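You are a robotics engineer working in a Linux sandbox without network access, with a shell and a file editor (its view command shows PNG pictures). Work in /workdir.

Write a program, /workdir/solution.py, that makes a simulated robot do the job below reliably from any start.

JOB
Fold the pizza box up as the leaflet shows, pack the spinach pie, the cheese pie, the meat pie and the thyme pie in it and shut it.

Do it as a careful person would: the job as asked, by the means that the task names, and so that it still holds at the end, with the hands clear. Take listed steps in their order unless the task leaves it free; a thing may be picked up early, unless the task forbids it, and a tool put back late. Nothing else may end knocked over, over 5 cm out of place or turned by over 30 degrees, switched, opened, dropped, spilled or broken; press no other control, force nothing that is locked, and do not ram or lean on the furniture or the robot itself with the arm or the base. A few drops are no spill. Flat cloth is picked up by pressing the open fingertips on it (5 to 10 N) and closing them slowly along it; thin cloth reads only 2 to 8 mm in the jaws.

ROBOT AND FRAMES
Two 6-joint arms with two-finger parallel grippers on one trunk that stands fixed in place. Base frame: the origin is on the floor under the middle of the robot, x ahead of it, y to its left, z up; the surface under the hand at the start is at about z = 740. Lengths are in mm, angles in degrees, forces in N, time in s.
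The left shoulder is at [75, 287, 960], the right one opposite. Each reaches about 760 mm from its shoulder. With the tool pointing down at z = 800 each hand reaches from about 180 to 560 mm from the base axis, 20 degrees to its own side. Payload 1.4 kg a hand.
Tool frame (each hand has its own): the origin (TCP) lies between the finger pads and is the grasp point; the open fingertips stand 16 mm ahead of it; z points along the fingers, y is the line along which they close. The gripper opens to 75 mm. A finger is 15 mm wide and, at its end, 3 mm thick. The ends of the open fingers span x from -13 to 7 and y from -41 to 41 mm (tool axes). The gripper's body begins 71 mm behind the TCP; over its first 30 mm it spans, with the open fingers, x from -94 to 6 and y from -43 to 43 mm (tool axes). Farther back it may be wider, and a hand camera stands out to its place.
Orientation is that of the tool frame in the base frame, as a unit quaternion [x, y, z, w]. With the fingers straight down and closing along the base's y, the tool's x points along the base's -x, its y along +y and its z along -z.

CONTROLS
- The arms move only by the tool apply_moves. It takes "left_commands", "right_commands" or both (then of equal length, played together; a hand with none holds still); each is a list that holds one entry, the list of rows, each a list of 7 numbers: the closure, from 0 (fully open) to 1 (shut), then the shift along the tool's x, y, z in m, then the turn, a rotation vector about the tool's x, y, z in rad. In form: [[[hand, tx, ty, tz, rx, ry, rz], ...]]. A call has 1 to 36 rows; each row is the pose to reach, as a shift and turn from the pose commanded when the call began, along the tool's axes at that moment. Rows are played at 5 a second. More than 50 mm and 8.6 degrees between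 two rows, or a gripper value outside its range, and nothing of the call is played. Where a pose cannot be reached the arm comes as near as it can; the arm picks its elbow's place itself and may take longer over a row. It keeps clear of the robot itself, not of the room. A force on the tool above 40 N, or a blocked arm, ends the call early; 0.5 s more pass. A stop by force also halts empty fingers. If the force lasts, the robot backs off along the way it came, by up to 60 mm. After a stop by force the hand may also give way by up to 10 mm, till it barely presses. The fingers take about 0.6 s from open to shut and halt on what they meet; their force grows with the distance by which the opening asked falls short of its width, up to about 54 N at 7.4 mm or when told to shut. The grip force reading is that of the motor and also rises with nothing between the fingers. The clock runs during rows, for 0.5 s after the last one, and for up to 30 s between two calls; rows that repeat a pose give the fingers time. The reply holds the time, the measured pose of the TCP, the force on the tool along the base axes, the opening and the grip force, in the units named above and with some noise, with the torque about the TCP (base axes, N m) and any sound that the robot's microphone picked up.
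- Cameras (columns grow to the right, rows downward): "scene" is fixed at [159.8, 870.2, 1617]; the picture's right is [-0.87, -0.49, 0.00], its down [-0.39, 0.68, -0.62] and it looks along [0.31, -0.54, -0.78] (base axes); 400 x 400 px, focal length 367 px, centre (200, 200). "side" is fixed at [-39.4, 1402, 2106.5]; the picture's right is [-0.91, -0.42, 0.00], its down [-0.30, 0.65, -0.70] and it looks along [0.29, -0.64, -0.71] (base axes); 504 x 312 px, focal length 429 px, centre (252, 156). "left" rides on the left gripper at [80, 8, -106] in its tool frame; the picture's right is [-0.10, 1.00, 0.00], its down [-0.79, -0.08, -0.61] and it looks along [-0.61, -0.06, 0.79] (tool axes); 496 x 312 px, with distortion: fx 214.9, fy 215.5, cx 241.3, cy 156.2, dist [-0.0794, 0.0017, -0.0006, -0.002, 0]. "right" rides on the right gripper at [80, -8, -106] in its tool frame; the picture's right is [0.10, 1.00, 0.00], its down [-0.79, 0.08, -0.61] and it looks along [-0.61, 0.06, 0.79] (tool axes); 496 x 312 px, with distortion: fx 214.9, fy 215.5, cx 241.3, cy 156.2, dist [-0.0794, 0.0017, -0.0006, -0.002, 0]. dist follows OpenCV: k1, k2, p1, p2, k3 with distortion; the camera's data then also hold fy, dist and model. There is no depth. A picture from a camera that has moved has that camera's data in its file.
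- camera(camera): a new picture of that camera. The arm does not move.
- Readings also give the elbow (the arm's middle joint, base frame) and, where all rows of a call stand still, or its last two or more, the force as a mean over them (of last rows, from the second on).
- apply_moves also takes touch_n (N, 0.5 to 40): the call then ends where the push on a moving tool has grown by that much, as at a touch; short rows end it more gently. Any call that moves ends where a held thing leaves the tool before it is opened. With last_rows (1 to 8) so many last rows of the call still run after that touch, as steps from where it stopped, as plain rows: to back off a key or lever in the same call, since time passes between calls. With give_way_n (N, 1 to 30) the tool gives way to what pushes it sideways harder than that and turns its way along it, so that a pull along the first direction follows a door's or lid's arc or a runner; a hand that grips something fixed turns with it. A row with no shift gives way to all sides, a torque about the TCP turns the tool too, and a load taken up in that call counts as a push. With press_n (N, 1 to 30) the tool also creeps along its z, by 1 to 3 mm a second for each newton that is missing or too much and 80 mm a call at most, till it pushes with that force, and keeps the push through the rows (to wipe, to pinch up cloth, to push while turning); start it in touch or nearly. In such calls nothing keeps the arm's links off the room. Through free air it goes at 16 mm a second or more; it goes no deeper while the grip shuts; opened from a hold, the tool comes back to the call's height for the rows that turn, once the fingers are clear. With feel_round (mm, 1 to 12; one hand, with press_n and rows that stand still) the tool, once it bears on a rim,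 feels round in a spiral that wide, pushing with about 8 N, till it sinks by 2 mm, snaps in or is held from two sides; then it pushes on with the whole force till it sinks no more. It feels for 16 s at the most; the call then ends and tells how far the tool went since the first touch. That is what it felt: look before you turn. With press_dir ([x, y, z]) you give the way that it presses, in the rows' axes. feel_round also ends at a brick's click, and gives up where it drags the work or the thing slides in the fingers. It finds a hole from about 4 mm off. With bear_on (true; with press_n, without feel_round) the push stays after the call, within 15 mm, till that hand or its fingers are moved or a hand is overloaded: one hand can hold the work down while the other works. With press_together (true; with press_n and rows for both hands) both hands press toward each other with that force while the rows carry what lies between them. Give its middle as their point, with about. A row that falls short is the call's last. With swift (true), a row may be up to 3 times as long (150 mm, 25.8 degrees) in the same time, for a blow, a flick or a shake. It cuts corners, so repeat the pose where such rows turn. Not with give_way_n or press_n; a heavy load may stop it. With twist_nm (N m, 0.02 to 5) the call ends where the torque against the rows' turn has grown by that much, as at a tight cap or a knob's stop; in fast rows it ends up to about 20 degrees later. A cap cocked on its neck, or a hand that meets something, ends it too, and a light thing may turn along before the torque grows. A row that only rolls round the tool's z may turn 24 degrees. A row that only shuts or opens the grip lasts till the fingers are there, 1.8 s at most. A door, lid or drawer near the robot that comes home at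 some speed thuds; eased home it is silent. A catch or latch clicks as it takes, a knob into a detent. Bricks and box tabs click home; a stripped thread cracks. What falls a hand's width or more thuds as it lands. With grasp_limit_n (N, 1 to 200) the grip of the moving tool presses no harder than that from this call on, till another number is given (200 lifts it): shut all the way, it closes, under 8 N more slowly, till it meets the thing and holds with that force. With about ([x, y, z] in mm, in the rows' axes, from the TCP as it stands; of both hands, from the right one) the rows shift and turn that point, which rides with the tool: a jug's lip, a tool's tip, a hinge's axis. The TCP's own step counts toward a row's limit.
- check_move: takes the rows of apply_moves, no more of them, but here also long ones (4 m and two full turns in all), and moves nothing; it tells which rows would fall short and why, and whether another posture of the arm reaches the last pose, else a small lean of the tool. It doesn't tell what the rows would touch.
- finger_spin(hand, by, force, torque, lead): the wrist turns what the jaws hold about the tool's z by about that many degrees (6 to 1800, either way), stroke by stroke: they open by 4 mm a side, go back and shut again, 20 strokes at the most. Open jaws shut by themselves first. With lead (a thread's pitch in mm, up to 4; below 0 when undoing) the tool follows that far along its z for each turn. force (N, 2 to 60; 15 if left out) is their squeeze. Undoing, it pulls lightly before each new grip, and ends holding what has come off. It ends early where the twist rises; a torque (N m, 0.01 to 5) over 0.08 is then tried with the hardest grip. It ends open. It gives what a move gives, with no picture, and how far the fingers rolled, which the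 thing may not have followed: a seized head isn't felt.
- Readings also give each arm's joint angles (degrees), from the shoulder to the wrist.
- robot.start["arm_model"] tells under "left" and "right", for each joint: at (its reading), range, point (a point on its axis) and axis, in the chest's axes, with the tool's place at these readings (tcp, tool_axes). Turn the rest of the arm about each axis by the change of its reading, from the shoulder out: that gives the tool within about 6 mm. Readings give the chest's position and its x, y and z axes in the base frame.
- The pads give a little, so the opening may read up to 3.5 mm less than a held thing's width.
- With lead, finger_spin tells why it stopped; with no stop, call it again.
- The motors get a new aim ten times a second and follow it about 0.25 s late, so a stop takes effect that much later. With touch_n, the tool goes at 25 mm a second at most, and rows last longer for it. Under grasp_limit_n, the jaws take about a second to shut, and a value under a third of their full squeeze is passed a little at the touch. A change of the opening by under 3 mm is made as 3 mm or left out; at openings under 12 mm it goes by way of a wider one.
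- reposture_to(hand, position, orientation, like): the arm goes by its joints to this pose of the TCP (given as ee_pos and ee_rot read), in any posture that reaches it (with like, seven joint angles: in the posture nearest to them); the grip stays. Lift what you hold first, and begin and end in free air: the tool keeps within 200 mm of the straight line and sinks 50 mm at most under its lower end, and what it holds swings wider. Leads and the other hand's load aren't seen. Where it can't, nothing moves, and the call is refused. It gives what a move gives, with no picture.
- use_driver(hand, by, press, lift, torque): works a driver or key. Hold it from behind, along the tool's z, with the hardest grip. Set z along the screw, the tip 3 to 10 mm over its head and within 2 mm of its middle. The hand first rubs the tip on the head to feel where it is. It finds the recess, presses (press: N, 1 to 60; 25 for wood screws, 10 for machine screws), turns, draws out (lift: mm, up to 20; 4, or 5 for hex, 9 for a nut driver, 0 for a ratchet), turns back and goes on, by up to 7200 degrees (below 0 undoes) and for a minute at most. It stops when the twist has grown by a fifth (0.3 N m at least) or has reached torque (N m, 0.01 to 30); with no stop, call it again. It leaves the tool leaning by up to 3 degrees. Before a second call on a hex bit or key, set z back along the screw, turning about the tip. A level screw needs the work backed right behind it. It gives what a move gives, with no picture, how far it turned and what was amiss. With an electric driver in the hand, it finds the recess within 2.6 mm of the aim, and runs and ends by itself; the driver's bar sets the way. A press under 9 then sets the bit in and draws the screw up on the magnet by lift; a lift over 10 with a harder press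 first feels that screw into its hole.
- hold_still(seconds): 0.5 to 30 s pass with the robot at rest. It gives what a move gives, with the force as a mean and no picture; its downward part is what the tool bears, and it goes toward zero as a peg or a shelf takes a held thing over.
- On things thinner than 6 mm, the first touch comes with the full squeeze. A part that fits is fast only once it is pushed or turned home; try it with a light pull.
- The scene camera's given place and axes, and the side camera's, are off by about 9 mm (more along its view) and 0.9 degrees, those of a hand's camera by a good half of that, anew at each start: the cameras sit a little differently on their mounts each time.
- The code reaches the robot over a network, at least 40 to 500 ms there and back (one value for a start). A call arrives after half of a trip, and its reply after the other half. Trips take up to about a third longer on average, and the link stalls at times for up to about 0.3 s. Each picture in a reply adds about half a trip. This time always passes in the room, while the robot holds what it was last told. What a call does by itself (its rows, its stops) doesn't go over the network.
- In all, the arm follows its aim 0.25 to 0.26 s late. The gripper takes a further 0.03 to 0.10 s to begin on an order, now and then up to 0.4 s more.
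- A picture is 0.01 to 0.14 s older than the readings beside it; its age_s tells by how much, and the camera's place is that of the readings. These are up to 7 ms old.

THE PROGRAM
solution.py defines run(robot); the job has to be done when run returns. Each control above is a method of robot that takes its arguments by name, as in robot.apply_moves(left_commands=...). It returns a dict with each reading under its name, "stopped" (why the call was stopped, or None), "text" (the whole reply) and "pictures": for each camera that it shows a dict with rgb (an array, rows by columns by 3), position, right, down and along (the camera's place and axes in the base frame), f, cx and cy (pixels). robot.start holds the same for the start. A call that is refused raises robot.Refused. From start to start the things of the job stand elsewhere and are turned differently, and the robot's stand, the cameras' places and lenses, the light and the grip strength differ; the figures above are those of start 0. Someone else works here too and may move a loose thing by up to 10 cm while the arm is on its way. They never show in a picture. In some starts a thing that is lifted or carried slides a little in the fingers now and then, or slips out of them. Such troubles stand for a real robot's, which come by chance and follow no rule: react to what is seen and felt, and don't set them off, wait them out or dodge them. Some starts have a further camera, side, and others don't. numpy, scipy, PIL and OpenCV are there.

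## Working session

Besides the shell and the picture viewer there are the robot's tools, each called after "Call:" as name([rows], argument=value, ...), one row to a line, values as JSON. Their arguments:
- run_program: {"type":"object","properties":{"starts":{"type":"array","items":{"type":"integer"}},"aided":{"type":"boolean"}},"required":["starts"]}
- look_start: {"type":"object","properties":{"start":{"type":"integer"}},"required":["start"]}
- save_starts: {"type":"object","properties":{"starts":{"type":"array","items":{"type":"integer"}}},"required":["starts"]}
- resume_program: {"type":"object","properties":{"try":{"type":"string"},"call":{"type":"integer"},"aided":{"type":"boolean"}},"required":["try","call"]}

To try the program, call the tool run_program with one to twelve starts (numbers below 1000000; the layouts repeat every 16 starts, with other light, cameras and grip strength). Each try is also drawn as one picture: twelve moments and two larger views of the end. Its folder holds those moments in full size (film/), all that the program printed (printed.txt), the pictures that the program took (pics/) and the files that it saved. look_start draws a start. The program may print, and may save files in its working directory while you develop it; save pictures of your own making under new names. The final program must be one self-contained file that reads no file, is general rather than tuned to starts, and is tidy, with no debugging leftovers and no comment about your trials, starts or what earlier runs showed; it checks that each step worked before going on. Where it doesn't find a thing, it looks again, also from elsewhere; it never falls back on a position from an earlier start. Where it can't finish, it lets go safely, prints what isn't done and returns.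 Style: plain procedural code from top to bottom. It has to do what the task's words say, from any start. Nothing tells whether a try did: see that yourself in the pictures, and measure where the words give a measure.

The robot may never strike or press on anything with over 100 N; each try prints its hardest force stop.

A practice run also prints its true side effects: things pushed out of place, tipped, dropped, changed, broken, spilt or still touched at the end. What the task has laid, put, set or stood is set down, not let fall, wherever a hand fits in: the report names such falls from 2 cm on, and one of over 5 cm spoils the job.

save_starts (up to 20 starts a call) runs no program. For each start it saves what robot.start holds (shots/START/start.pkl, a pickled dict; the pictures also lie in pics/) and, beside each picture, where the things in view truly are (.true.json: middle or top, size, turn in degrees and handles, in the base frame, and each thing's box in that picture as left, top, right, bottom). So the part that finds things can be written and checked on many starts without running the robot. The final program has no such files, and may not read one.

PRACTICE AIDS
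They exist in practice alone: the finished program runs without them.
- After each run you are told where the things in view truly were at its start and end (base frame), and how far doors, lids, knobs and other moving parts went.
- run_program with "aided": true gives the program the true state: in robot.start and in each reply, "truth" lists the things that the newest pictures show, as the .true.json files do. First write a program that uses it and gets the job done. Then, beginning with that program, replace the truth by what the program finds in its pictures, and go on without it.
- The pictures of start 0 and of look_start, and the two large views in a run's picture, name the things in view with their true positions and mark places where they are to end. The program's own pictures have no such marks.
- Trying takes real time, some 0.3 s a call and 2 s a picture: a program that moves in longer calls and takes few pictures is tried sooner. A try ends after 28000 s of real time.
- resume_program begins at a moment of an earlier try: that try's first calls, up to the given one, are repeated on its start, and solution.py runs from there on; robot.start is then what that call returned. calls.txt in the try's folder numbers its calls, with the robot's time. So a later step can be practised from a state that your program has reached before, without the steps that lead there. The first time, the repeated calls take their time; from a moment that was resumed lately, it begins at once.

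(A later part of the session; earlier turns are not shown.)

```bash
cd /workdir; cat src/40_move.py
```

```text
# ---------------------------------------------------------------- moving
# Poses are true ones; the estimate of the arm's errors turns them into commands.

TIP = np.array([2.0, 0.0, 16.0])
STIFFNESS = np.array([160.0, 80.0, 80.0, 12.0, 10.5, 11.0])
TRUNK = (np.array([-150.0, -430.0, 800.0]), np.array([152.0, 430.0, 850.0]))
TRAY_BLOCK = np.array([87.0, 97.0, 24.0])


def begin(robot):
    start = robot.start
    job = SimpleNamespace(robot=robot, arm={hand: make_arm(start, hand) for hand in HANDS},
                          q={}, aim={}, told={}, grip={}, clicks=0, tray=None, tray_home=None, tray_slid=False, packed={})
    job.x = np.r_[np.zeros(17), ARM_MEAN, ARM_MEAN, np.zeros(12)]
    job.P = np.diag(np.r_[30, 30, 4, [0.2] * 14, ARM_SPREAD, ARM_SPREAD, FIXED_SPREAD, FIXED_SPREAD] ** 2)
    note(job, start)
    for hand in HANDS:
        resume(job, hand)
        job.grip[hand] = start[hand + "_opening"]
    return job


def note(job, reply):
    job.reading = reply
    for hand in HANDS:
        q = np.array(reply[hand + "_joint angles"])[JOINTS]
        p, R, points, axes = forward(job.arm[hand], q)
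        J = np.radians(cross(axes, p - points)).T
        job.q[hand] = q + J.T @ np.linalg.solve(J @ J.T + 4 * np.eye(3), reply[hand + "_ee_pos"] - p)


def listen(job, reply):
    job.clicks += sum(line.count("click") for line in reply["text"].splitlines() if line.startswith("heard"))
    return reply


def resume(job, hand):
    """Takes the pose that the arm has for the one commanded, as at the start or after a stop."""
    job.aim[hand] = job.q[hand].copy()
    job.told[hand] = forward(job.arm[hand], job.q[hand])[:2]


def pose(job, hand):
    return true_forward(job.arm[hand], job.x[PART[hand]], job.q[hand])[:2]


def aimed_pose(job, hand):
    return true_forward(job.arm[hand], job.x[PART[hand]], job.aim[hand])[:2]


def opening_of(job, hand):
    return job.reading[hand + "_opening"]


def force_on(job, hand):
    return np.array(job.reading.get(hand + "_mean force", job.reading[hand + "_wrist_force"]))


def solve(job, hand, p, R, q=None):
    """The joint readings for a pose, or None if it is out of reach."""
    q, miss = inverse(job.arm[hand], job.x[PART[hand]], p, R, job.aim[hand] if q is None else q)
    return q if miss < 1 else None


def hand_points(opening):
    """Points on the hand behind its fingertips, in tool axes."""
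    points = [(x, y, z) for x in (6, -44, -94) for y in (-43, 0, 43) for z in (-71, -101)]
    points += [(x, side * (opening / 2 + out), -60) for side in (-1, 1) for x, out in ((6, 20), (-35, 15), (-72, 8))]
    points += [(92, y, z) for y in (-22, 22) for z in (-92, -122)] + [(45, 0, -112)]
    points += [(-44 + 40 * np.cos(a), 40 * np.sin(a), z) for a in np.arange(6) * np.pi / 3 for z in (-140, -190)]
    return np.array(points)


def from_block(points, low, high):
    return np.linalg.norm(np.maximum(np.maximum(low - points, points - high), 0), axis=-1).min()


def from_capsule(points, a, b, radius):
    share = np.clip((points - a) @ (b - a) / ((b - a) @ (b - a)), 0, 1)
    return np.linalg.norm(points - a - share[:, None] * (b - a), axis=1).min() - radius


def from_card(frames, points):
    return min(from_block((points - t) @ R, (*outline.min(0), -HALF_CARD), (*outline.max(0), HALF_CARD))
               for R, t, outline in zip(*frames, OUTLINES))


def from_tray(place, points):
    return from_block((points - (*place[:2], TABLE)) @ turn(UP, place[2]), -TRAY_BLOCK, TRAY_BLOCK)


def clearance(job, hand, q, opening, frames, tips=False):
    """The room (mm) left between a hand and the robot, the table, the tray and the box."""
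    p, R, joints, _ = true_forward(job.arm[hand], job.x[PART[hand]], q)
    points = hand_points(opening)
    if tips:
        points = np.vstack([points, [(x, y * opening / 2, z) for x, z in ((2, 16), (-25, -15)) for y in (-1, 1)]])
    points = points @ R.T + p
    other = HANDS[hand == "left"]
    room = [from_block(points, *TRUNK) - 25, from_block(joints[3:5], *TRUNK) - 70, points[:, 2].min() - TABLE - 8,
            from_capsule(points, joints[0] - 70 * UP, joints[1], 70), from_capsule(points, joints[1], joints[2], 55),
            from_card(frames, points) - 6]
    room += [from_capsule(points, a, b, radius + 20) for a, b, radius in arm_capsules(job, other, job.q[other])]
    if job.tray is not None:
        room.append(from_tray(job.tray, points) - 8)
    return min(room)


def ease(job, hand, poses):
    """How much room and joint travel is left over a list of (place, axes, opening); below 0 it can't be done."""
    q, least, limits, frames = MID_JOINTS * 1.0, np.inf, job.arm[hand].range, panel_frames(job.x[BOX])
    for p, R, opening in poses:
        q = solve(job, hand, p, R, q)
        if q is None:
            return -np.inf
        travel_left = min((q - limits[:, 0]).min() - 3, (limits[:, 1] - q).min() - 3, (q[2] - 25) / 2)
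        least = min(least, 2 * travel_left, clearance(job, hand, q, opening, frames))
        if least < 0:
            break
    return least


def choose(job, hand, styles, poses_of, enough=20):
    """The first of the styles whose poses leave enough room, else the roomiest that can be done, else None."""
    best, most = None, 0
    for style in styles:
        room = ease(job, hand, poses_of(style))
        if room >= enough:
            return style
        if room >= most:
            best, most = style, room
    return best


def downward(job, hand, point, lean, roll):
    """Tool axes with the fingers leaning out from the arm's foot toward a point, rolled about their length."""
    away = point - job.arm[hand].points[0]
    return turn(UP, np.degrees(np.arctan2(away[1], away[0]))) @ turn((0, 1, 0), -lean) @ turn(UP, roll) \
        @ np.diag([-1.0, 1.0, -1.0])


def play(job, hand, steps, sliding=False, **options):
    """Plays a list of (joint readings, opening) as rows. Gives why it was stopped, or None.
    With sliding, card is meant to slide between the jaws, and the rows go on after a stop for that."""
    steps = list(steps)
    while steps:
        (p0, R0), rows = job.told[hand], []
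        for q, opening in steps[:36]:
            p, R = forward(job.arm[hand], q)[:2]
            rows.append([float(np.clip(1 - opening / 75, 0, 1)), *((p - p0) @ R0 / 1000).tolist(),
                         *np.radians(to_vector(R0.T @ R)).tolist()])
            if np.linalg.norm(rows[-1][4:]) > 2.5:
                break
        commands = {hand + "_commands": [rows]}
        verdict = job.robot.check_move(**commands)["text"]
        if "fall short" in verdict:
            raise Failed(verdict)
        reply = job.robot.apply_moves(**commands, **options)
        note(job, reply)
        listen(job, reply)
        job.told[hand], job.aim[hand], job.grip[hand] = (p, R), q, opening
        done = len(rows)
        if reply["stopped"]:
            for each in HANDS:
                resume(job, each)
            row = re.search(r"row (\d+).*left the tool", reply["stopped"])
            if not (sliding and row):
                return reply["stopped"]
            done = min(int(row[1]), done) - 1
            steps[done:done + 1] = [(q, steps[done][1]) for q in joint_steps(job.arm[hand], job.aim[hand], steps[done][0])]
        steps = steps[done:]
    return None


def follow(job, hand, way, speed=10.0, spin=4.0, rest=1, **options):
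    """Goes along straight lines through the poses of way, each (place, axes, opening)."""
    q, (p0, R0), steps = job.aim[hand], aimed_pose(job, hand), []
    for p, R, opening in way:
        swing = to_vector(R @ R0.T)
        count = int(max(np.linalg.norm(p - p0) / speed, np.linalg.norm(swing) / spin)) + 1
        for share in np.arange(1, count + 1) / count:
            q = solve(job, hand, p0 + share * (p - p0), from_vector(share * swing) @ R0, q)
            if q is None:
                raise Failed("a pose is out of the %s arm's reach" % hand)
            steps.append((q, opening))
        p0, R0 = p, R
    return play(job, hand, steps + steps[-1:] * rest, **options)


def joint_steps(arm, q0, q):
    poses = [forward(arm, q0 + share * (q - q0))[:2] for share in np.linspace(0, 1, 11)]
    pace = max(max(np.linalg.norm(b[0] - a[0]) / 38, np.linalg.norm(to_vector(b[1] @ a[1].T)) / 7.5)
               for a, b in zip(poses, poses[1:]))
    count = int(10 * pace) + 1
    return [q0 + (q - q0) * (i + 1) / count for i in range(count)]


def travel(job, hand, p, R, opening):
    """Goes by the joints through free air, as high and as far out as it must."""
    if np.abs(job.aim[hand] - job.q[hand]).max() > 2:
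        resume(job, hand)
    q0, q = job.aim[hand], solve(job, hand, p, R, MID_JOINTS * 1.0)
    if q is None:
        raise Failed("a pose is out of the %s arm's reach" % hand)
    frames, wide = panel_frames(job.x[BOX]), max(opening, job.grip[hand])
    needed = min(15, *(clearance(job, hand, end, wide, frames, True) - 3 for end in (q0, q)))
    paths = []
    for rise, out in ((0, 0), (6, 0), (12, 0), (4, 15), (20, 0), (12, 15), (8, 30), (30, 0), (20, 30), (42, 0)):
        lift = np.array([0, 0.6 * out - rise, -out, 0.6 * rise + 0.4 * out, 0, 0])
        stops = np.clip([q0, q0 + lift, q + lift, q] if rise else [q0, q], *(job.arm[hand].range + (1, -1)).T)
        path = [step for a, b in zip(stops, stops[1:]) for step in joint_steps(job.arm[hand], a, b)]
        paths.append((min(clearance(job, hand, step, wide, frames, True) for step in path), path))
        if paths[-1][0] >= needed:
            break
    room, path = max(paths, key=lambda option: option[0])
    if room < min(needed, 0) - 5:
        raise Failed("the %s hand has no free way" % hand)
    if play(job, hand, [(step, opening) for step in path + path[-1:] * 2]):
        raise Failed("the %s hand was stopped on its way" % hand)


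def bearing(job, hand, p, R, force, point):
    """The pose to command so that the soft arm rests at (p, R) and pushes with this force at the point."""
    q = solve(job, hand, p, R)
    if q is None:
        raise Failed("a pose is out of the %s arm's reach" % hand)
    arm, errors = job.arm[hand], job.x[PART[hand]]
    points, axes = true_forward(arm, errors, q)[2:]
    give = np.degrees(cross(axes, point - points) @ force / 1000 / STIFFNESS)
    return true_forward(arm, errors, q + give * min(1, 21 / (np.abs(give).max() + 1e-9)))[:2]


def pressing(job, hand, p, R, newtons, point):
    """As bearing, for a push down that spares the soft wrist as far as friction allows."""
    line = point - (p + R @ (-44, 0, -190))
    slant = line[:2] / -line[2]
    slant *= min(1, 0.2 / (np.linalg.norm(slant) + 1e-9))
    return bearing(job, hand, p, R, newtons * np.r_[slant, -1], point)


def settle(job, hand, p, R, opening, tries=2, within=1.0):
    """Takes out what the joints' friction leaves between the tool and a pose."""
    for _ in range(tries):
        now, axes = pose(job, hand)
        if np.linalg.norm(now - p) < within and np.linalg.norm(to_vector(R @ axes.T)) < 0.6 * within:
            break
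        aim, aim_axes = aimed_pose(job, hand)
        follow(job, hand, [(aim + p - now, R @ axes.T @ aim_axes, opening)])


def nudge(job, hand, step, **options):
    """Shifts the commanded pose slowly, keeping whatever it makes up for."""
    p, R = aimed_pose(job, hand)
    return follow(job, hand, [(p + step, R, job.grip[hand])], speed=4, **options)


def move_jaws(job, hand, opening, rest, **options):
    return follow(job, hand, [(*aimed_pose(job, hand), opening)], rest=rest, **options)


def look(job, *cameras):
    return [make_view(job, camera, listen(job, job.robot.camera(camera=camera))["pictures"][camera]) for camera in cameras]
```

```bash
cd /workdir; sed -n 1,400p src/50_steps.py
```

```text
# ---------------------------------------------------------------- finding the box

def level(point, height):
    return np.array([point[0], point[1], TABLE + height])


def heading(job):
    return turn(UP, job.x[2])


def at(job, u, v, height):
    return heading(job) @ (u, v, 0) + (job.x[0], job.x[1], TABLE + height)


def supposing(job, views, changes):
    """A fit of the views with some numbers of the box's state set anew, each given as (index, spread, value)."""
    trial = SimpleNamespace(**{**vars(job), "x": job.x.copy(), "P": job.P.copy()})
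    for change in changes:
        loosen(trial, *change)
    x, P, counts = fit_views(trial, views)
    met, shown = counts.sum(0)
    covered = sum(card_covered(job, view, x[BOX]) for view in views)
    return SimpleNamespace(x=x, P=P, share=met / max(shown, 1), merit=covered - 5 * (shown - met) - 250 * bool(changes))


def observe(job, *cameras, views=(), guesses=()):
    """Updates the estimate from new pictures, trying guesses at creases too. Tells if the box lay elsewhere."""
    views, before = [*views, *look(job, *cameras)], job.x[:3].copy()
    fits = [supposing(job, views, changes) for changes in [[], *guesses]]
    if max(fit.share for fit in fits) < 0.7:
        views += look(job, *(camera for camera in ("scene", "side") if camera in job.robot.start["pictures"] and camera not in cameras))
        fits = [supposing(job, views, changes) for changes in [[], *guesses]]
        for place, score in [find_box(job, view) for view in views]:
            if score > 0.3:
                fits += [supposing(job, views, [*zip(range(3), (15, 15, 3), place), *changes]) for changes in [[], *guesses]]
    best = max(fits, key=lambda fit: fit.merit)
    LOGP('   fit', cameras, ' '.join('%.2f/%d' % (fit.share, fit.merit - fits[0].merit) for fit in fits), when=len(fits) > 1 + len(guesses) or best is not fits[0])
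    job.x, job.P, job.share = best.x, best.P, best.share
    return np.linalg.norm((job.x[:3] - before) * (1, 1, 3)) > 30


def recheck(job, hand):
    """Looks once more from where a hand is about to start its work."""
    unsettle(job, 1.5, 0.3)
    if observe(job, hand):
        raise Failed("the box has moved")


def unsettle(job, shift, swing):
    """Lets the box's place be less sure, as after it has been touched."""
    for index, spread in enumerate((shift, shift, swing)):
        loosen(job, index, spread)


def view_from(job, hand, target, distance, roll=0, least_lean=0):
    """Brings a hand to where its camera sees the target in the free half of its picture."""
    def poses_of(style):
        R = downward(job, hand, target, *style[:2])
        return [(target - R @ (style[2] * unit([-0.28, 0, 0.96]) + (80, 0, -106)), R, 75)]

    styles = [(lean, roll * share, distance + extra) for extra in (0, 60) for share in (1, 0.6, 0)
              for lean in range(least_lean, 61, 10)]
    style = choose(job, hand, styles, poses_of, 25)
    if style is None:
        return False
    travel(job, hand, *poses_of(style)[0])
    return True


def facing(job, hand):
    """The quarter turn from the box's u axis that a hand's camera faces most nearly."""
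    x = aimed_pose(job, hand)[1][:, 0] @ heading(job)
    return 90 * round(np.degrees(np.arctan2(-x[1], -x[0])) / 90)


def survey(job, *spots, way=None, distance=250, guesses=()):
    """Looks at the box around some points (u, v) with the left hand, facing this many degrees from its u axis."""
    views, way = [], facing(job, "left") if way is None else way
    for spot in spots:
        target = at(job, *spot, 0)
        away = target - job.arm["left"].points[0]
        roll = job.x[2] + way - np.degrees(np.arctan2(away[1], away[0]))
        view_from(job, "left", target, distance, (roll + 180) % 360 - 180)
        views += look(job, "left")
    observe(job, "scene", views=views, guesses=guesses)


def park(job, hand):
    view_from(job, hand, np.array([400.0, 430.0 if hand == "left" else -400.0, TABLE]), 350)


def calibrate(job, hand, sights):
    for u, v, distance, roll, lean in sights:
        if view_from(job, hand, at(job, u, v, 0), distance, roll, lean):
            learn_mount(job, look(job, hand)[0])
            observe(job, hand)


def felt_height(job, hand, local, height):
    """Learns from a point of the hand that rests on something at this height over the table."""
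    p, R = pose(job, hand)
    point, row = p + R @ local, np.zeros(len(job.x))
    row[PART[hand]] = error_effects(job.arm[hand], job.x[PART[hand]], job.q[hand], point)[2]
    miss = TABLE + height - point[2]
    if -7 < miss < 16:
        measure(job, row, miss, 0.8)


def touch_down(job, hand, p, R, opening, height):
    """Feels for a surface that should lie just under the fingertips at this pose. Tells if it is there."""
    follow(job, hand, [(p + 8 * UP, R, opening)], speed=8)
    settle(job, hand, p + 8 * UP, R, opening, within=1.5)
    for step in (11, 5, 5, 5, 5):
        before, (aim, axes) = pose(job, hand)[0][2], aimed_pose(job, hand)
        if follow(job, hand, [(aim - step * UP, axes, opening)], speed=3) or before - pose(job, hand)[0][2] < 0.4 * step:
            LOGP('   touch %.1f' % (pose(job, hand)[0][2] - p[2]))
            felt_height(job, hand, TIP, height)
            return True
    return False


def tap(job, hand, spot):
    """Tells whether the shut fingertips find the table at a spot."""
    def poses_of(lean):
        R = downward(job, hand, spot, lean, 0)
        return [(level(spot, rise) - R @ TIP, R, 0) for rise in (60, 0)]

    lean = choose(job, hand, (0, 12, 24, 34), poses_of, 10)
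    if lean is None:
        return False
    above, on = poses_of(lean)
    travel(job, hand, *above)
    found = touch_down(job, hand, *on, 0)
    follow(job, hand, [above], speed=14)
    return found


def feel_table_edge(job):
    """Taps the table before the blank, to learn how near to the robot the box may be slid."""
    frames = panel_frames(job.x[BOX])
    x, off, job.table_edge = 250, 250, job.x[0] - 118
    while job.table_edge - off > 12:
        y = next(y for y in range(int(job.x[1]) - 100, -900, -20) if from_card(frames, level((x, y), 0)) > 20)
        if tap(job, "left", level((x, y), 0)):
            job.table_edge = x
        else:
            off = x
        x = (off + job.table_edge) / 2
    LOGP('table edge', job.table_edge)


# ---------------------------------------------------------------- raising a flap that lies flat

WIDTH = {"near side": 53.2, "far side": 53.2, "near wing": 43.1, "far wing": 43.1, "flap": 44.3}
SIDE_PLACES, WING_PLACES = (0, -30, 30, -60, 60, -84, 84), (0, -40, 40)
PLACES = {"near side": SIDE_PLACES, "far side": SIDE_PLACES, "near wing": WING_PLACES, "far wing": WING_PLACES,
          "flap": (0, -30, 30, -58, 58)}


def hinge(job, name, along):
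    """A point on a crease, and the level direction from there out over its flap."""
    parent, point, axis, _ = PANELS[name]
    R, t = (part[NAMES.index(parent)] for part in panel_frames(job.x[BOX]))
    axis = np.array([*axis, 0.0])
    return R @ ((*point, 0) + along * axis) + t, unit(cross(UP, R @ axis))


def rising(out, degrees):
    return out * np.cos(np.radians(degrees)) + UP * np.sin(np.radians(degrees))


def jaws(out, side, tilt, inner_tip, opening):
    """The pose with one fingertip at a point and the other further out, the hand tilted inward."""
    R = tool_axes(rising(out, tilt - 90), side * rising(out, tilt))
    return inner_tip + rising(out, tilt) * opening / 2 - R @ TIP, R


def flap_site(job, name, tilts, overhang, last_pose):
    """Where along a flap, which way round and how far tilted the left hand can work on it, or None."""
    def site_of(style):
        crease, out = hinge(job, name, style[0])
        return SimpleNamespace(hand="left", name=name, along=style[0], side=style[1], tilt=style[2],
                               crease=crease, out=out, extra=0.0)

    def poses_of(style):
        site = site_of(style)
        tip, wide, last = last_pose(site)
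        return [(*jaws(site.out, site.side, 0, tip + 70 * UP, wide), wide),
                (*jaws(site.out, site.side, -3, tip, wide), wide), last]

    places = [along for along in PLACES[name] if hinge(job, name, along)[0][0] > job.table_edge - overhang]
    for tilt in tilts:
        style = choose(job, "left", [(along, side, tilt) for along in places for side in (1, -1)], poses_of)
        if style:
            return site_of(style)
    return None


def pinning_site(job, name, tilts, inset, gap):
    def last_pose(site):
        tip = site.crease - inset * site.out
        wide = min(75, inset + 8 + WIDTH[name] * np.cos(np.radians(job.x[CREASE[name]])))
        return tip, wide, (*jaws(site.out, site.side, site.tilt, tip, gap), gap)

    return flap_site(job, name, tilts, 5, last_pose)


def clamping_site(job, name, tilts):
    def last_pose(site):
        wide = WIDTH[name] * np.cos(np.radians(job.x[CREASE[name]])) + 18
        return site.crease - 12 * site.out, wide, (*fork_pose(site, grip_depth(job, name), 92 + site.tilt, 2 + site.tilt), 3)

    return flap_site(job, name, tilts, 28, last_pose)


def straddle(job, site, spare, wide):
    """Sets one fingertip a little beyond a flap's edge and the other on the card inside its crease."""
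    hand, name = site.hand, site.name
    for above in (True, False):
        site.crease, site.out = hinge(job, name, site.along)
        angle = np.radians(job.x[CREASE[name]])
        site.reach = WIDTH[name] * np.cos(angle) + HALF_CARD * np.sin(angle)
        site.tip = site.crease + (site.reach + spare - wide) * site.out + HALF_CARD * UP
        p, R = jaws(site.out, site.side, LEVEL_TILT, site.tip, wide)
        if above:
            travel(job, hand, p + (WIDTH[name] * np.sin(angle) + 45) * UP, R, wide)
            recheck(job, hand)
    follow(job, hand, [(p + 6 * UP, R, wide)], speed=12, grasp_limit_n=200)
    settle(job, hand, p + 6 * UP, R, wide, within=1.2)
    aim, axes = aimed_pose(job, hand)
    follow(job, hand, [(aim - 11 * UP, axes, wide)], speed=3)
    felt_height(job, hand, TIP, 1.2)


def pinned(job, site, tilt, gap, newtons, slant, share=0.0):
    """The pose to command for the inner fingertip to pin the card down, pushing inward by a share of that."""
    force = -newtons * ((1 + site.extra) * UP + slant * site.out)
    return bearing(job, site.hand, *jaws(site.out, site.side, tilt, site.tip, gap), force, site.tip + share * gap * site.out)


def pin(job, site, tilt, gap, newtons, slant, share, opening):
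    """Pins the card down, and makes up for what the push then lacks."""
    follow(job, site.hand, [(*pinned(job, site, tilt, gap, newtons, slant, share), opening)], speed=14, rest=2)
    site.extra = float(np.clip(site.extra + 1 - (force_on(job, site.hand)[2] + 1.5) / newtons, -0.2, 0.3))


def leave(job, site, tilt, gap):
    """Eases off a flap, lets it spring back and rises."""
    hand, out, side = site.hand, site.out, site.side
    follow(job, hand, [(*pinned(job, site, tilt, 75, 6, 0), 75)], speed=14, rest=2)
    follow(job, hand, [(*jaws(out, side, tilt, site.tip + 5 * UP, 75), 75)], speed=20, spin=6, rest=0)


def pinch_flap(job, site, inset):
    """Pinches a low flap's edge against a fingertip that pins the card, and tilts it up. Tells if it held."""
    hand, start = site.hand, job.x[CREASE[site.name]]
    wide = min(75, WIDTH[site.name] + inset + 10)
    straddle(job, site, 4.5, wide)
    gap = min(wide - 8, site.reach + inset)
    follow(job, hand, [(*pinned(job, site, LEVEL_TILT, wide, 11, 0.33, 0.45), wide)], speed=14, rest=0)
    site.tip = site.crease + (site.reach - gap) * site.out + HALF_CARD * UP
    follow(job, hand, [(*pinned(job, site, LEVEL_TILT, gap, 11, 0.33, 0.45), gap - 1)], rest=4)
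    pin(job, site, LEVEL_TILT, gap, 25, 0.2, 0.1, gap - 1)
    follow(job, hand, [(*pinned(job, site, LEVEL_TILT, gap, 25, 0.2, 0.1), 0)], rest=3, grasp_limit_n=20)
    way = [(*pinned(job, site, tilt, gap, np.interp(tilt, (22, 45), (25, 16)), np.interp(tilt, (18, 45), (0.2, -0.3)), -0.2), 0)
           for tilt in np.linspace(0, site.tilt, int(site.tilt / 2.5))]
    stopped = follow(job, hand, way, speed=30, spin=6, rest=15)
    held = not stopped and opening_of(job, hand) > WIDTH[site.name] - 16
    DEBUG(job, site, 'pinch')
    leave(job, site, site.tilt, gap)
    follow(job, hand, [(*jaws(site.out, site.side, 0, site.tip + 65 * UP, 75), 75)], speed=14, spin=6)
    loosen(job, CREASE[site.name], 6, max(start, 0.65 * (site.tilt + start + inset / 2 - 12) if held else 8))
    unsettle(job, 4, 1.2)
    return held


def fork_pose(site, depth, angle, tilt):
    """The pose whose outer pad has a flap's edge that deep, while the inner fingertip rides on its face."""
    out, width, slant = site.out, WIDTH[site.name], np.radians(angle - tilt)
    gap = min(width * np.cos(slant), depth / np.tan(slant)) + 3 * np.sin(slant)
    edge = site.crease + width * rising(out, angle) + HALF_CARD * np.sin(slant) * rising(out, tilt)
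    return jaws(out, site.side, tilt, edge + depth * rising(out, tilt - 90) - gap * rising(out, tilt), gap)


def grip_depth(job, name):
    return min(WIDTH[name] - 28, 22, WIDTH[name] * np.sin(np.radians(job.x[CREASE[name]])) - HALF_CARD)


def press_flap(job, site, radius):
    """Parts the jaws a little round a leaning flap, and presses it right down with the outer fingertip."""
    def pressed(angle, newtons, opening):
        tip = site.crease + radius * rising(site.out, angle) + HALF_CARD * rising(site.out, angle - 90)
        p, R = jaws(site.out, site.side, site.tilt, tip - opening * rising(site.out, site.tilt), opening)
        return (*bearing(job, site.hand, p, R, -newtons * (UP + 0.3 * site.out), tip), opening)

    first = 90 + site.tilt
    follow(job, site.hand, [(*pressed(first, 7, 3)[:2], 0)], speed=14, rest=1)
    follow(job, site.hand, [pressed(first, 8, 13)], rest=2, sliding=True)
    DEBUG(job, site, 'parted')
    way = [pressed(first + (152 - first) * share, 8 + 4.5 * share, 13) for share in np.linspace(0, 1, 7)]
    follow(job, site.hand, way, speed=14, rest=20, sliding=True)
    DEBUG(job, site, 'pressed')
    follow(job, site.hand, [pressed(first, 6, 13), pressed(first, 2, 13)], speed=14, rest=0, sliding=True)


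def stand_flap(job, site):
    """Shuts the jaws on a flap that is part way up, which stands it between them, and tilts it inward."""
    hand = site.hand
    straddle(job, site, 7, min(75, WIDTH[site.name] * np.cos(np.radians(job.x[CREASE[site.name]])) + 18))
    start, depth, bend = job.x[CREASE[site.name]], grip_depth(job, site.name), 87 + site.tilt
    way = [(*fork_pose(site, depth, angle, 0), 0) for angle in np.linspace(start, 90, 20)]
    if start > 30:
        follow(job, hand, [(*way[0][:2], job.grip[hand])], rest=0)
    follow(job, hand, way[:1], rest=4, grasp_limit_n=22)
    follow(job, hand, way[1:], rest=2)
    held = 0.8 < opening_of(job, hand) < 9
    way = [fork_pose(site, depth, 90 + tilt, tilt) for tilt in np.arange(site.tilt, -1, -3.0)[::-1]]
    if held:
        follow(job, hand, [(p - 3 * UP, R, 0) for p, R in way], speed=14, rest=18, grasp_limit_n=50)
        DEBUG(job, site, 'stand')
        if (36 if start < 50 else 30) <= site.tilt < 60:
            press_flap(job, site, WIDTH[site.name] - depth)
            bend = 150
        follow(job, hand, [(p, R, job.grip[hand]) for p, R in way[::-2]], speed=25, spin=6.5, rest=0, sliding=True)
    follow(job, hand, [(*way[0], 55)], rest=3)
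    follow(job, hand, [(way[0][0] + 45 * UP, way[0][1], 55)], speed=14)
    loosen(job, CREASE[site.name], 8, max(start, rest_angle(bend)) if held else start)
    for ear in (name for name in NAMES if PANELS[name][0] == site.name):
        loosen(job, CREASE[ear], 6)
    unsettle(job, 6, 2)


def rest_angle(bend):
    return 0.6 * bend - 2.8


def raise_flap(job, name, least, place=None):
    """Works a flap up stage by stage, with the box kept near a place, till it stays at the least angle or more."""
    point, axis = np.array(PANELS[name][1:3])
    spots = [point * (1, 0.9) + out * np.array([-axis[1], axis[0]]) for out in (50, -110)]
    for attempt in range(10):
        angle = job.x[CREASE[name]]
        if angle >= least:
            return
        if place:
            shift_box(job, place, [point * (1 if angle < 19 else 0.7, 1)])
        if angle < 19:
            deep = angle < 3.5 and attempt > 0
            site = pinning_site(job, name, *(((17,), 20, 70) if deep else ((45, 40, 35, 30, 22), 2, WIDTH[name])))
            site and pinch_flap(job, site, 24 if deep else 2)
        elif site := clamping_site(job, name, (62, 48, 42, 37, 33, 30, 22, 12)):
            stand_flap(job, site)
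        if not site:
            raise Failed("the %s is out of reach" % name)
        angles = np.clip(job.x[CREASE[name]] + np.array([-30, 30]), 3, 85)
        survey(job, *spots, guesses=[[(CREASE[name], 8, angle)] for angle in angles])
        AFTER(job, name)
    raise Failed("the %s does not stay up" % name)


LEVEL_TILT = -2.4


# ---------------------------------------------------------------- moving and holding the box

def room_at(job, place):
    """The room that the box would have there, to the tray and to whatever stands beyond it."""
    points = placed(panel_frames(np.r_[place, job.x[3:17]]), EDGE_PANEL, EDGE_POINT)
    return min(job.far_limit - points[:, 0].max(), from_tray(job.tray, points) - 12)


def support_at(job, place, needs):
    """How far onto the table the box's middle strip and some further points (u, v) of it would lie there."""
    points = np.array([(-45, -100), (-45, 350), *needs])
    return (points @ turn(UP, place[2])[0, :2]).min() + place[0] - job.table_edge


def best_place(job, wish, needs):
    """The place nearest to the wish that the box can slide to."""
    now = job.x[:3]
    needed = min(0, room_at(job, now) - 2)
    steps = np.stack(np.meshgrid(np.arange(-120, 121, 8), np.arange(0, 300, 12), (-12, -6, 0, 6, 12)), -1).reshape(-1, 3)
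    for step in sorted(steps, key=lambda step: np.linalg.norm(step * (2, 1, 6))):
        place = wish + step
        if support_at(job, place, needs) >= 12 and room_at(job, place) >= 0 and \
                all(room_at(job, now + share * (place - now)) >= needed for share in np.linspace(0.1, 0.9, 9)):
            return place
    return now.copy()


def wall_grip(place, u, v, side, rise, lean=0):
    B = turn(UP, place[2])
    R = B @ turn((1, 0, 0), -lean) @ tool_axes(-UP, (side, 0, 0))
    return B @ (u, v, 0) + (place[0], place[1], TABLE + 28 + rise) - R @ TIP, R


def shift_box(job, wish, needs=()):
    """Slides the box by a standing side wall to the best place near the wish."""
    for _ in range(3):
        goal = best_place(job, np.array(wish, float), needs)
```

```bash
cd /workdir; sed -n 400,800p src/50_steps.py
```

```text
        goal = best_place(job, np.array(wish, float), needs)
        if np.linalg.norm((goal - job.x[:3]) * (1, 0.6, 4)) < 16 and support_at(job, job.x[:3], needs) > 2:
            return
        styles = [(name, v, side) for v in (40, 0, 70, -40) for name in ("near side", "far side") for side in (1, -1)
                  if job.x[CREASE[name]] > 45]

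        def poses_of(style):
            u = PANELS[style[0]][1][0]
            return [(*wall_grip(place, u, *style[1:], rise), 56) for place in (job.x[:3], goal) for rise in (50, 0)]

        style = choose(job, "left", styles, poses_of)
        if style is None:
            raise Failed("no wall to slide the box by is in reach")
        name, v, side = style
        u = PANELS[name][1][0]
        top = u + np.sign(u) * 30 * np.cos(np.radians(job.x[CREASE[name]]))
        travel(job, "left", *wall_grip(job.x[:3], top, v, side, 55), 56)
        recheck(job, "left")
        start = job.x[:3].copy()
        follow(job, "left", [(*wall_grip(start, top, v, side, 0), 56)], grasp_limit_n=40)
        follow(job, "left", [(*wall_grip(start, u, v, side, 0), 0)], rest=6)
        if 0.8 < opening_of(job, "left") < 6:
            follow(job, "left", [(*wall_grip(start + share * (goal - start), u, v, side, 4), 0)
                                 for share in np.linspace(0, 1, 9)], speed=8, spin=2)
            settle(job, "left", *wall_grip(goal, u, v, side, 2), 0, within=3)
            for index in range(3):
                loosen(job, index, 0.1, goal[index])
        p, R = aimed_pose(job, "left")
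        follow(job, "left", [(p, R, 56)], rest=3)
        follow(job, "left", [(p + 55 * UP, R, 56)], speed=14)
        unsettle(job, 6, 2)
        loosen(job, CREASE[name], 2)
        survey(job, (0, 30))
        LOGP('shift', style, goal, job.x[:3])


def hold_box(job, hand, spots, way, leans, newtons, height=3):
    """Presses the box down with both fingertips of a hand, which point this many degrees from its u axis."""
    ahead = heading(job) @ turn(UP, way)[:, 0]

    def poses_of(style):
        R = tool_axes(rising(ahead, style[1] - 90), style[2] * cross(UP, ahead))
        return [(at(job, *style[0], height + rise) - R @ TIP, R, 36) for rise in (70, 0)]

    style = choose(job, hand, [(spot, lean, side) for spot in spots for lean in leans for side in (1, -1)], poses_of, 15)
    if style is None:
        raise Failed("the %s hand finds no place to hold the box" % hand)
    above, (p, R, _) = poses_of(style)
    travel(job, hand, *above)
    recheck(job, hand)
    follow(job, hand, [(p + 5 * UP, R, 36)], speed=12, rest=0)
    follow(job, hand, [(p - 5 * UP, R, 36)], speed=3, rest=0)
    for _ in range(3):
        follow(job, hand, [(*pressing(job, hand, p, R, newtons, p + R @ TIP), 36)], rest=2)
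        if force_on(job, hand)[2] > 0.7 * newtons:
            return [above, (p + 6 * UP, R, 36)]
        p = p - 5 * UP
    raise Failed("the %s hand does not find the box under it" % hand)


def facing_from(job, hand, u, v):
    """The direction from an arm's foot to a point of the box, in degrees from its u axis."""
    away = (at(job, u, v, 0) - job.arm[hand].points[0]) @ heading(job)
    return np.degrees(np.arctan2(away[1], away[0]))


def let_go(job, hand, hold):
    follow(job, hand, hold[::-1], speed=12)
    unsettle(job, 2, 0.5)


# ---------------------------------------------------------------- the ears

def ear_grip(job, name, side, angle, rise):
    """The pose with the jaws round an ear that is bent by this angle, and the wrist over its crease."""
    u, v = np.sign(PANELS[name][1])
    lean = 30 * np.cos(np.radians(job.x[CREASE[PANELS[name][0]]])) * max(0, 1 - angle / 60)
    way = heading(job) @ (-u * np.sin(np.radians(angle)), v * np.cos(np.radians(angle)), 0)
    R = tool_axes(rising(way, -90 if side > 0 else -66), side * cross(way, UP))
    return at(job, u * (96.5 + lean), v * 98.3, 33 + rise) + 46 * way - R @ TIP, R


def fold_ear(job, name, bend=146):
    """Takes an ear between the jaws and turns it about its crease, far enough for it to stay square."""
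    start = job.x[CREASE[name]]

    def poses_of(style):
        return [(*ear_grip(job, name, style[0], angle, rise), 40)
                for angle, rise in ((start + style[1], 50), (start + style[1], 0), (50, 0), (100, 0), (bend, 0))]

    style = choose(job, "left", [(side, lead) for lead in (0, 15, 28) for side in (1, -1)], poses_of, 12)
    if style is None:
        raise Failed("the %s is out of reach" % name)
    side, first, wide = style[0], start + style[1], 40 + style[1]
    travel(job, "left", *ear_grip(job, name, side, first, 50), wide)
    recheck(job, "left")
    follow(job, "left", [(*ear_grip(job, name, side, first, 0), wide)], grasp_limit_n=22)
    follow(job, "left", [(*ear_grip(job, name, side, first, 0), 0)], rest=6)
    held = 0.8 < opening_of(job, "left") < 6
    if held:
        follow(job, "left", [(*ear_grip(job, name, side, angle, 0), 0) for angle in np.linspace(first, bend, 24)], spin=7.5, rest=22)
        LOGP(name, style, opening_of(job, "left"), TRUE(job, name, PANELS[name][0]))
        held = 0.8 < opening_of(job, "left") < 6 and np.abs(job.aim["left"] - job.q["left"]).max() < 12
        first = rest_angle(bend)
        follow(job, "left", [(*ear_grip(job, name, side, angle, 0), 0) for angle in np.linspace(bend, first, 10)], spin=7.5)
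        loosen(job, CREASE[name], *((3, first) if held else (20, 40)))
    follow(job, "left", [(*ear_grip(job, name, side, first, 0), 26)], rest=3)
    follow(job, "left", [(*ear_grip(job, name, side, first, 50), 26)], speed=14)
    wall = CREASE[PANELS[name][0]]
    loosen(job, wall, 1.5, min(job.x[wall], 91) if held else job.x[wall])
    unsettle(job, 3, 1)
    observe(job, "left", "scene")
    if not held:
        raise Failed("the %s does not stay in" % name)


# ---------------------------------------------------------------- the front wall

def toward(degrees):
    """The direction of a panel, inward and upward, that has been turned this far up from lying flat."""
    return np.array([-np.cos(np.radians(degrees)), np.sin(np.radians(degrees))])


def stage(tip, force, tilt, opening):
    """The pushing fingertip's place and force (inward, up) from the front crease, the hand's tilt and its opening."""
    return SimpleNamespace(tip=np.array(tip, float), force=np.array(force, float), tilt=tilt, opening=opening)


def lifting_stage(front):
    bent = min(front / 16, 1)
    wall = front + 15 * bent
    face = max(wall, 65)
    edge = 53.2 * toward(front) + 6.7 * toward(front + 8 * bent) + 52 * toward(wall)
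    force = bent * 2.3 * toward((front + wall) / 2 + 90) - 1.5 * unit(edge)
    return stage(edge - min(17, edge[1] - 3) * toward(face) - 2 * toward(face + 90), force, -40, 0)


def leaning_stage(tip, force, tilt):
    """A stage with the outer fingertip against the upright front wall."""
    return stage(tip, force, tilt, (tip[0] + HALF_CARD) / np.cos(np.radians(tilt)))


def between(a, b):
    count = int(max(np.linalg.norm(b.tip - a.tip) / 5, abs(b.opening - a.opening) / 3.2, np.linalg.norm(b.force - a.force) / 2, 1))
    return [stage(*(x + (y - x) * (i + 1) / count for x, y in zip(vars(a).values(), vars(b).values()))) for i in range(count)]


def rolling_pose(job, style, stage, back=0.0):
    """The hand's pose at a stage of the roll, its push and the point where that acts."""
    along, side, swing = style
    crease, out = hinge(job, "front", along)
    point = crease + (back - stage.tip[0]) * out + stage.tip[1] * UP
    p, R = jaws(out, side, stage.tilt, point, stage.opening)
    lean = turn(out, swing)
    return point + lean @ (p - point), lean @ R, stage.force[1] * UP - stage.force[0] * out, point


def clamp_side(job):
    """Holds the near wall upright, and the box down by it, with the left hand. Gives the way out."""
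    hand, u = "left", PANELS["near side"][1][0]
    top = u - 30 * np.cos(np.radians(job.x[CREASE["near side"]]))

    def poses_of(style):
        return [(*wall_grip(job.x[:3], top, style[0], 1, rise, style[1]), 50) for rise in (60, 0)]

    style = choose(job, hand, [(v, lean) for lean in (14, 7, 0) for v in (45, 60, 25)], poses_of, 15)
    if style is None:
        raise Failed("the near wall is out of reach")
    travel(job, hand, *poses_of(style)[0])
    recheck(job, hand)
    above, low = poses_of(style)
    follow(job, hand, [low], grasp_limit_n=200)
    p, R = wall_grip(job.x[:3], u, style[0], 1, 0, style[1])
    R = heading(job) @ turn((0, 1, 0), 2) @ heading(job).T @ R
    follow(job, hand, [(p, R, 0)], rest=6)
    if not 0.5 < opening_of(job, hand) < 6:
        raise Failed("the left hand does not find the near wall")
    loosen(job, CREASE["near side"], 1, 90)
    unsettle(job, 4, 1.5)
    return [above, (p, R, 50), (p, R, 50), (p, R, 0)]


def arch_stage(outer_tip, push):
    """A stage with the wide open jaws astride a front wall that is half rolled."""
    return stage(outer_tip + 75 * toward(130), (push, 0), -50, 75)


def get_under(job, style, first, hold):
    """Tips the box up by the left hand's hold, and slips the right fingertips under the edge of its flat front."""
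    hand = "right"
    p, R = rolling_pose(job, style, first, 18)[:2]
    follow(job, hand, [(p + 20 * UP, R, 0)])
    touch_down(job, hand, p - (p + R @ TIP)[2] * UP + (TABLE + 2.8) * UP, R, 0, 2.8)
    p, R = hold[-1][:2]
    tip, pivot = turn(heading(job)[:, 0], -5), at(job, 0, 110, 0)
    follow(job, "left", [(pivot + tip @ (p - pivot) + 8 * UP, tip @ R, 0)], speed=6, spin=2, rest=2)
    under = rolling_pose(job, style, first, -2)[:2]
    follow(job, hand, [(*under, 0)], speed=6)
    settle(job, hand, *under, 0, within=2)


def roll_through(job, style, stages):
    way = []
    for step in (step for a, b in zip(stages, stages[1:]) for step in between(a, b)):
        p, R, force, point = rolling_pose(job, style, step)
        way.append((*bearing(job, "right", p, R, force, point), step.opening))
    follow(job, "right", way, speed=14, spin=5, rest=2, sliding=True, grasp_limit_n=200)
    TELL(job, 'plan %s %.0f' % (to_box(job, point)[1:], step.opening), "right", 'front top inner fs')


def roll_front(job, hold):
    """Lifts the front wall by the edge of its inner wall and rolls that over the ears. Gives the hand's style."""
    hand = "right"
    front, bent = job.x[CREASE["front"]], job.x[CREASE["top"]] + job.x[CREASE["inner"]]
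    lift = [lifting_stage(angle) for angle in np.arange(7, 52, 4.0) if angle >= min(front - 8, 40)]
    over = [stage((-32, 82), (2.4, 0.3), -40, 25), stage((-16, 83), (2.2, 0), -40, 45), stage((0, 84), (2.2, 0), -40, 56),
            stage((10, 84), (5, -0.5), -40, 56), stage((18, 81), (6.5, -2.5), -40, 56), stage((26, 75), (4.5, -3.5), -40, 56)]
    if bent > 48:
        lift, over = [arch_stage((-40, 28), 0)], [arch_stage((-20, 32), 4), arch_stage((-1.5, 32), 7)]
    down = [stage((31, 66), (3.5, -4.5), -40, 56), stage((33, 56), (4, -7), -40, 48), leaning_stage((33, 46), (4, -8), -32),
            leaning_stage((31, 35), (4, -6), -18), leaning_stage((29, 23), (3, -4), -5), leaning_stage((28, 9), (2, -3), 0)]

    def poses_of(style):
        return [(*rolling_pose(job, style, stage)[:2], stage.opening) for stage in lift[::3] + over + down]

    styles = [(along, side, swing) for swing in (0, 15, 28) for along in (0, 22, -22) for side in (1, -1)]
    style = choose(job, hand, styles, poses_of, 8)
    LOGP('roll', style, front, bent, style and ease(job, hand, poses_of(style)))
    if style is None:
        raise Failed("the front wall is out of reach")
    p, R = rolling_pose(job, style, lift[0], 18)[:2]
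    travel(job, hand, p + 70 * UP, R, lift[0].opening)
    recheck(job, hand)
    if front < 12:
        get_under(job, style, lift[0], hold)
    else:
        follow(job, hand, [(*rolling_pose(job, style, lift[0], 18)[:2], lift[0].opening)])
    p, R = hold[-1][:2]
    follow(job, "left", [(p, R, 0), (*bearing(job, "left", p, R, -24 * UP, p + R @ TIP), 0)], speed=6, spin=2, rest=2)
    roll_through(job, style, lift[:1] + lift + over)
    roll_through(job, style, over[-1:] + down)
    keep(job, 'down')
    return style


def lean_back(job, hand, point, degrees):
    """The turn that leans a hand at this point back toward its arm's foot, which lengthens its reach."""
    return turn(unit(cross(point - job.arm[hand].points[0], UP)), degrees)


def latch_front(job, style):
    """Squeezes the rolled front wall low down, and pushes it down between the pads for its tabs to click home."""
    hand = "right"
    for attempt in range(3):
        if opening_of(job, hand) > 12:
            pushes = [leaning_stage((28, 9), (2, -newtons), 0) for newtons in (3, 11 + 2 * attempt)]
            roll_through(job, style, pushes[:1] + pushes)
            roll_through(job, style, pushes[::-1] + [leaning_stage((9, 9), (1, 0), 0)])
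        follow(job, hand, [(*pose(job, hand), job.grip[hand])], speed=14, sliding=True)
        move_jaws(job, hand, 0, 6, grasp_limit_n=200, sliding=True)
        TELL(job, 'squeezed', hand, 'front top inner')
        if 6 < opening_of(job, hand) < 12:
            move_jaws(job, hand, 0, 7, grasp_limit_n=22, sliding=True)
            resume(job, hand)
            p, R = aimed_pose(job, hand)
            follow(job, hand, [(*pressing(job, hand, p, R, 28, p + R @ TIP), 0)], rest=5, speed=4, sliding=True)
            TELL(job, 'pushed', hand, 'front top inner')
        if job.clicks >= 2 or opening_of(job, hand) <= 6:
            break
    follow(job, hand, [(*pose(job, hand), 0)], speed=14, sliding=True)
    resume(job, hand)
    move_jaws(job, hand, 34, 3)
    p, R = aimed_pose(job, hand)
    follow(job, hand, [(p + 30 * UP, R, 34), (p + 68 * UP - 4 * heading(job)[:, 1], lean_back(job, hand, p, 10) @ R, 34)])


# ---------------------------------------------------------------- the lid

def lid_point(job, back, lid, local):
    """Where a point of the lid, given as on the flat blank, is at these angles of the back wall and the lid."""
    box = job.x[BOX].copy()
    box[CREASE["back"]], box[CREASE["lid"]] = back, lid
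    return placed(panel_frames(box), [NAMES.index("lid")], np.array([local], float))[0]


def raise_back(job):
    """Takes the lid by a wing and swings it up till the back wall stands."""
    hand = "left"

    def top(style):
        return min(92, style[2][1] + 70)

    def grip(style, angle, rise=0.0):
        name, v, leans = style
        R = heading(job) @ turn((1, 0, 0), np.interp(angle, (0, top(style)), leans)) @ tool_axes(-UP, (1, 0, 0))
        return lid_point(job, angle, 0, (PANELS[name][1][0], v, 19)) - R @ (TIP + (0, 0, rise)), R

    def poses_of(style):
        return [(*grip(style, angle, rise), 40) for angle, rise in ((0, 50), (0, 0), (45, 0), (top(style), 0), (44, 55))]

    styles = [(name, v, (first, last)) for last in (26, 20, 14, 7, 0) for first in (-12, 0)
              for name in ("near wing", "far wing") for v in (270, 245)]
    style = choose(job, hand, styles, poses_of, 5)
    if style is None:
        raise Failed("the lid's wings are out of reach")
    travel(job, hand, *grip(style, 0, 50), 40)
    recheck(job, hand)
    follow(job, hand, [(*grip(style, 0), 40)], grasp_limit_n=20)
    follow(job, hand, [(*grip(style, 0), 0)], rest=6)
    if not 0.8 < opening_of(job, hand) < 6:
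        raise Failed("the left hand does not find the lid's wing")
    follow(job, hand, [(*grip(style, angle), 0) for angle in np.linspace(0, top(style), 19)], speed=18, spin=6, rest=20)
    TELL(job, 'back 90 %s' % (style,), hand, 'back lid fw nw flap')
    follow(job, hand, [(*grip(style, angle), 0) for angle in np.linspace(top(style), 44, 9)], speed=18, spin=6)
    follow(job, hand, [(*grip(style, 44), 30)], rest=3)
    follow(job, hand, [(*grip(style, 44, 55), 30)], speed=14)
    loosen(job, CREASE["back"], 6, 30)
    loosen(job, CREASE["lid"], 4, -1)


def poking_pose(job, style, inward, height):
    """The right hand's shut fingers, pointing into the box, with their end at a place from the front crease."""
    along, side, lean, swing = style
    crease, out = hinge(job, "front", along)
    ahead = turn(UP, -swing) @ -out
    R = tool_axes(rising(ahead, lean - 90), side * rising(ahead, lean))
    return crease - inward * out + height * UP - R @ TIP, R


def guard_front(job):
    """Sets the right fingertips before the front wall, so that the box can't slide away."""
    styles = [(0, side, lean, swing) for lean in (62, 55) for swing in (10, 25) for side in (1, -1)]
    style = choose(job, "right", styles, lambda style: [(*poking_pose(job, style, *place), 0) for place in
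                                                        ((-40, 85), (-4, 42), (22, 61))], 12)
    if style is None:
        raise Failed("the front wall is out of reach")
    travel(job, "right", *poking_pose(job, style, -40, 85), 0)
    recheck(job, "right")
    follow(job, "right", [(*poking_pose(job, style, -14, 42), 0)], grasp_limit_n=200)
    settle(job, "right", *poking_pose(job, style, -14, 42), 0, within=1.5)
    aim, axes = aimed_pose(job, "right")
    follow(job, "right", [(aim + 9 * heading(job)[:, 1], axes, 0)], speed=5)
    LOGP('guard', style)
    return style


def shut_lid(job, guard):
    """Pushes the lid over from behind with the fingertips, tucks its flap in and presses it home."""
    hand = "left"
    start = job.x[CREASE["back"]], job.x[CREASE["lid"]]

    def push(style, back, lid, off=0.0):
        out, lean = np.array(style) * np.interp(lid, (35, 72), (1, 0.4))
        behind = heading(job)[:, 1]
        R = heading(job) @ turn((0, 1, 0), -out) @ turn((1, 0, 0), -lean) @ tool_axes(-UP, (0, 1, 0))
        slope = max(back + lid, 105 - lean)
        edge = lid_point(job, back, lid, (0, 349.7, -HALF_CARD))
        across = np.interp(slope, (90, 150), (3.5, 1.5)) * rising(behind, slope - 90) + off * behind
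        return edge - np.interp(lid, (20, 75), (25, 36)) * rising(behind, slope) + across - R @ TIP, R

    def pressed(lid, newtons):
        p, R = push(style, 90, lid)
        return (*bearing(job, hand, p, R, -newtons * UP, p + R @ TIP), 0)

    first = [(back, np.interp(back, (start[0], 90), (start[1], 6))) for back in np.linspace(start[0], 90, 10)]
    first += [(90, lid) for lid in (*range(14, 70, 6), 73.5)]
    style = choose(job, hand, [(out, lean) for lean in (20, 12) for out in (28, 40)],
                   lambda style: [(*push(style, *angles, 25), 0) for angles in first[:1]])
    if style is None:
        raise Failed("the lid is out of reach")
    p, R = push(style, *start, 25)
    travel(job, hand, p + 70 * UP, R, 0)
    follow(job, hand, [(p, R, 0)], grasp_limit_n=200)
    follow(job, hand, [(*push(style, *angles), 0) for angles in first], speed=14)
    settle(job, hand, *push(style, 90, 73.5), 0, within=1.5)
    TELL(job, 'lid 73.5 %s' % (style,), hand, 'back lid fw nw flap ns fs')
    keep(job, 'rests')
    follow(job, "right", [(*poking_pose(job, guard, *place), 0) for place in ((-12, 42), (-12, 74))], speed=8)
    settle(job, "right", *poking_pose(job, guard, -12, 74), 0, within=1.5)
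    nudge(job, "right", 27 * heading(job)[:, 1])
    settle(job, "right", *poking_pose(job, guard, 15, 74), 0, tries=1, within=2)
    TELL(job, 'poked', 'right', 'back lid flap')
    nudge(job, hand, push(style, 90, 76)[0] - push(style, 90, 73.5)[0])
    nudge(job, "right", -9 * UP - 2 * heading(job)[:, 1])
    nudge(job, hand, push(style, 90, 80)[0] - push(style, 90, 76)[0])
    TELL(job, 'lid in', hand, 'back lid flap')
    follow(job, "right", [(*poking_pose(job, guard, *place), 0) for place in ((-15, 66), (-50, 85))], speed=8)
    follow(job, hand, [pressed(lid, 3) for lid in (85, 88, 90)], speed=4)
    TELL(job, 'lid 90', hand, 'back lid fw nw flap')
    follow(job, hand, [pressed(90, 9)], speed=5, rest=25)
    p, R = push(style, 90, 90)
    follow(job, hand, [(p + 8 * UP, R, 0)], speed=5)
    follow(job, hand, [(p + 80 * UP, R, 0)])
    loosen(job, CREASE["back"], 2, 88)
    loosen(job, CREASE["lid"], 3, 91)
    unsettle(job, 4, 1)
```

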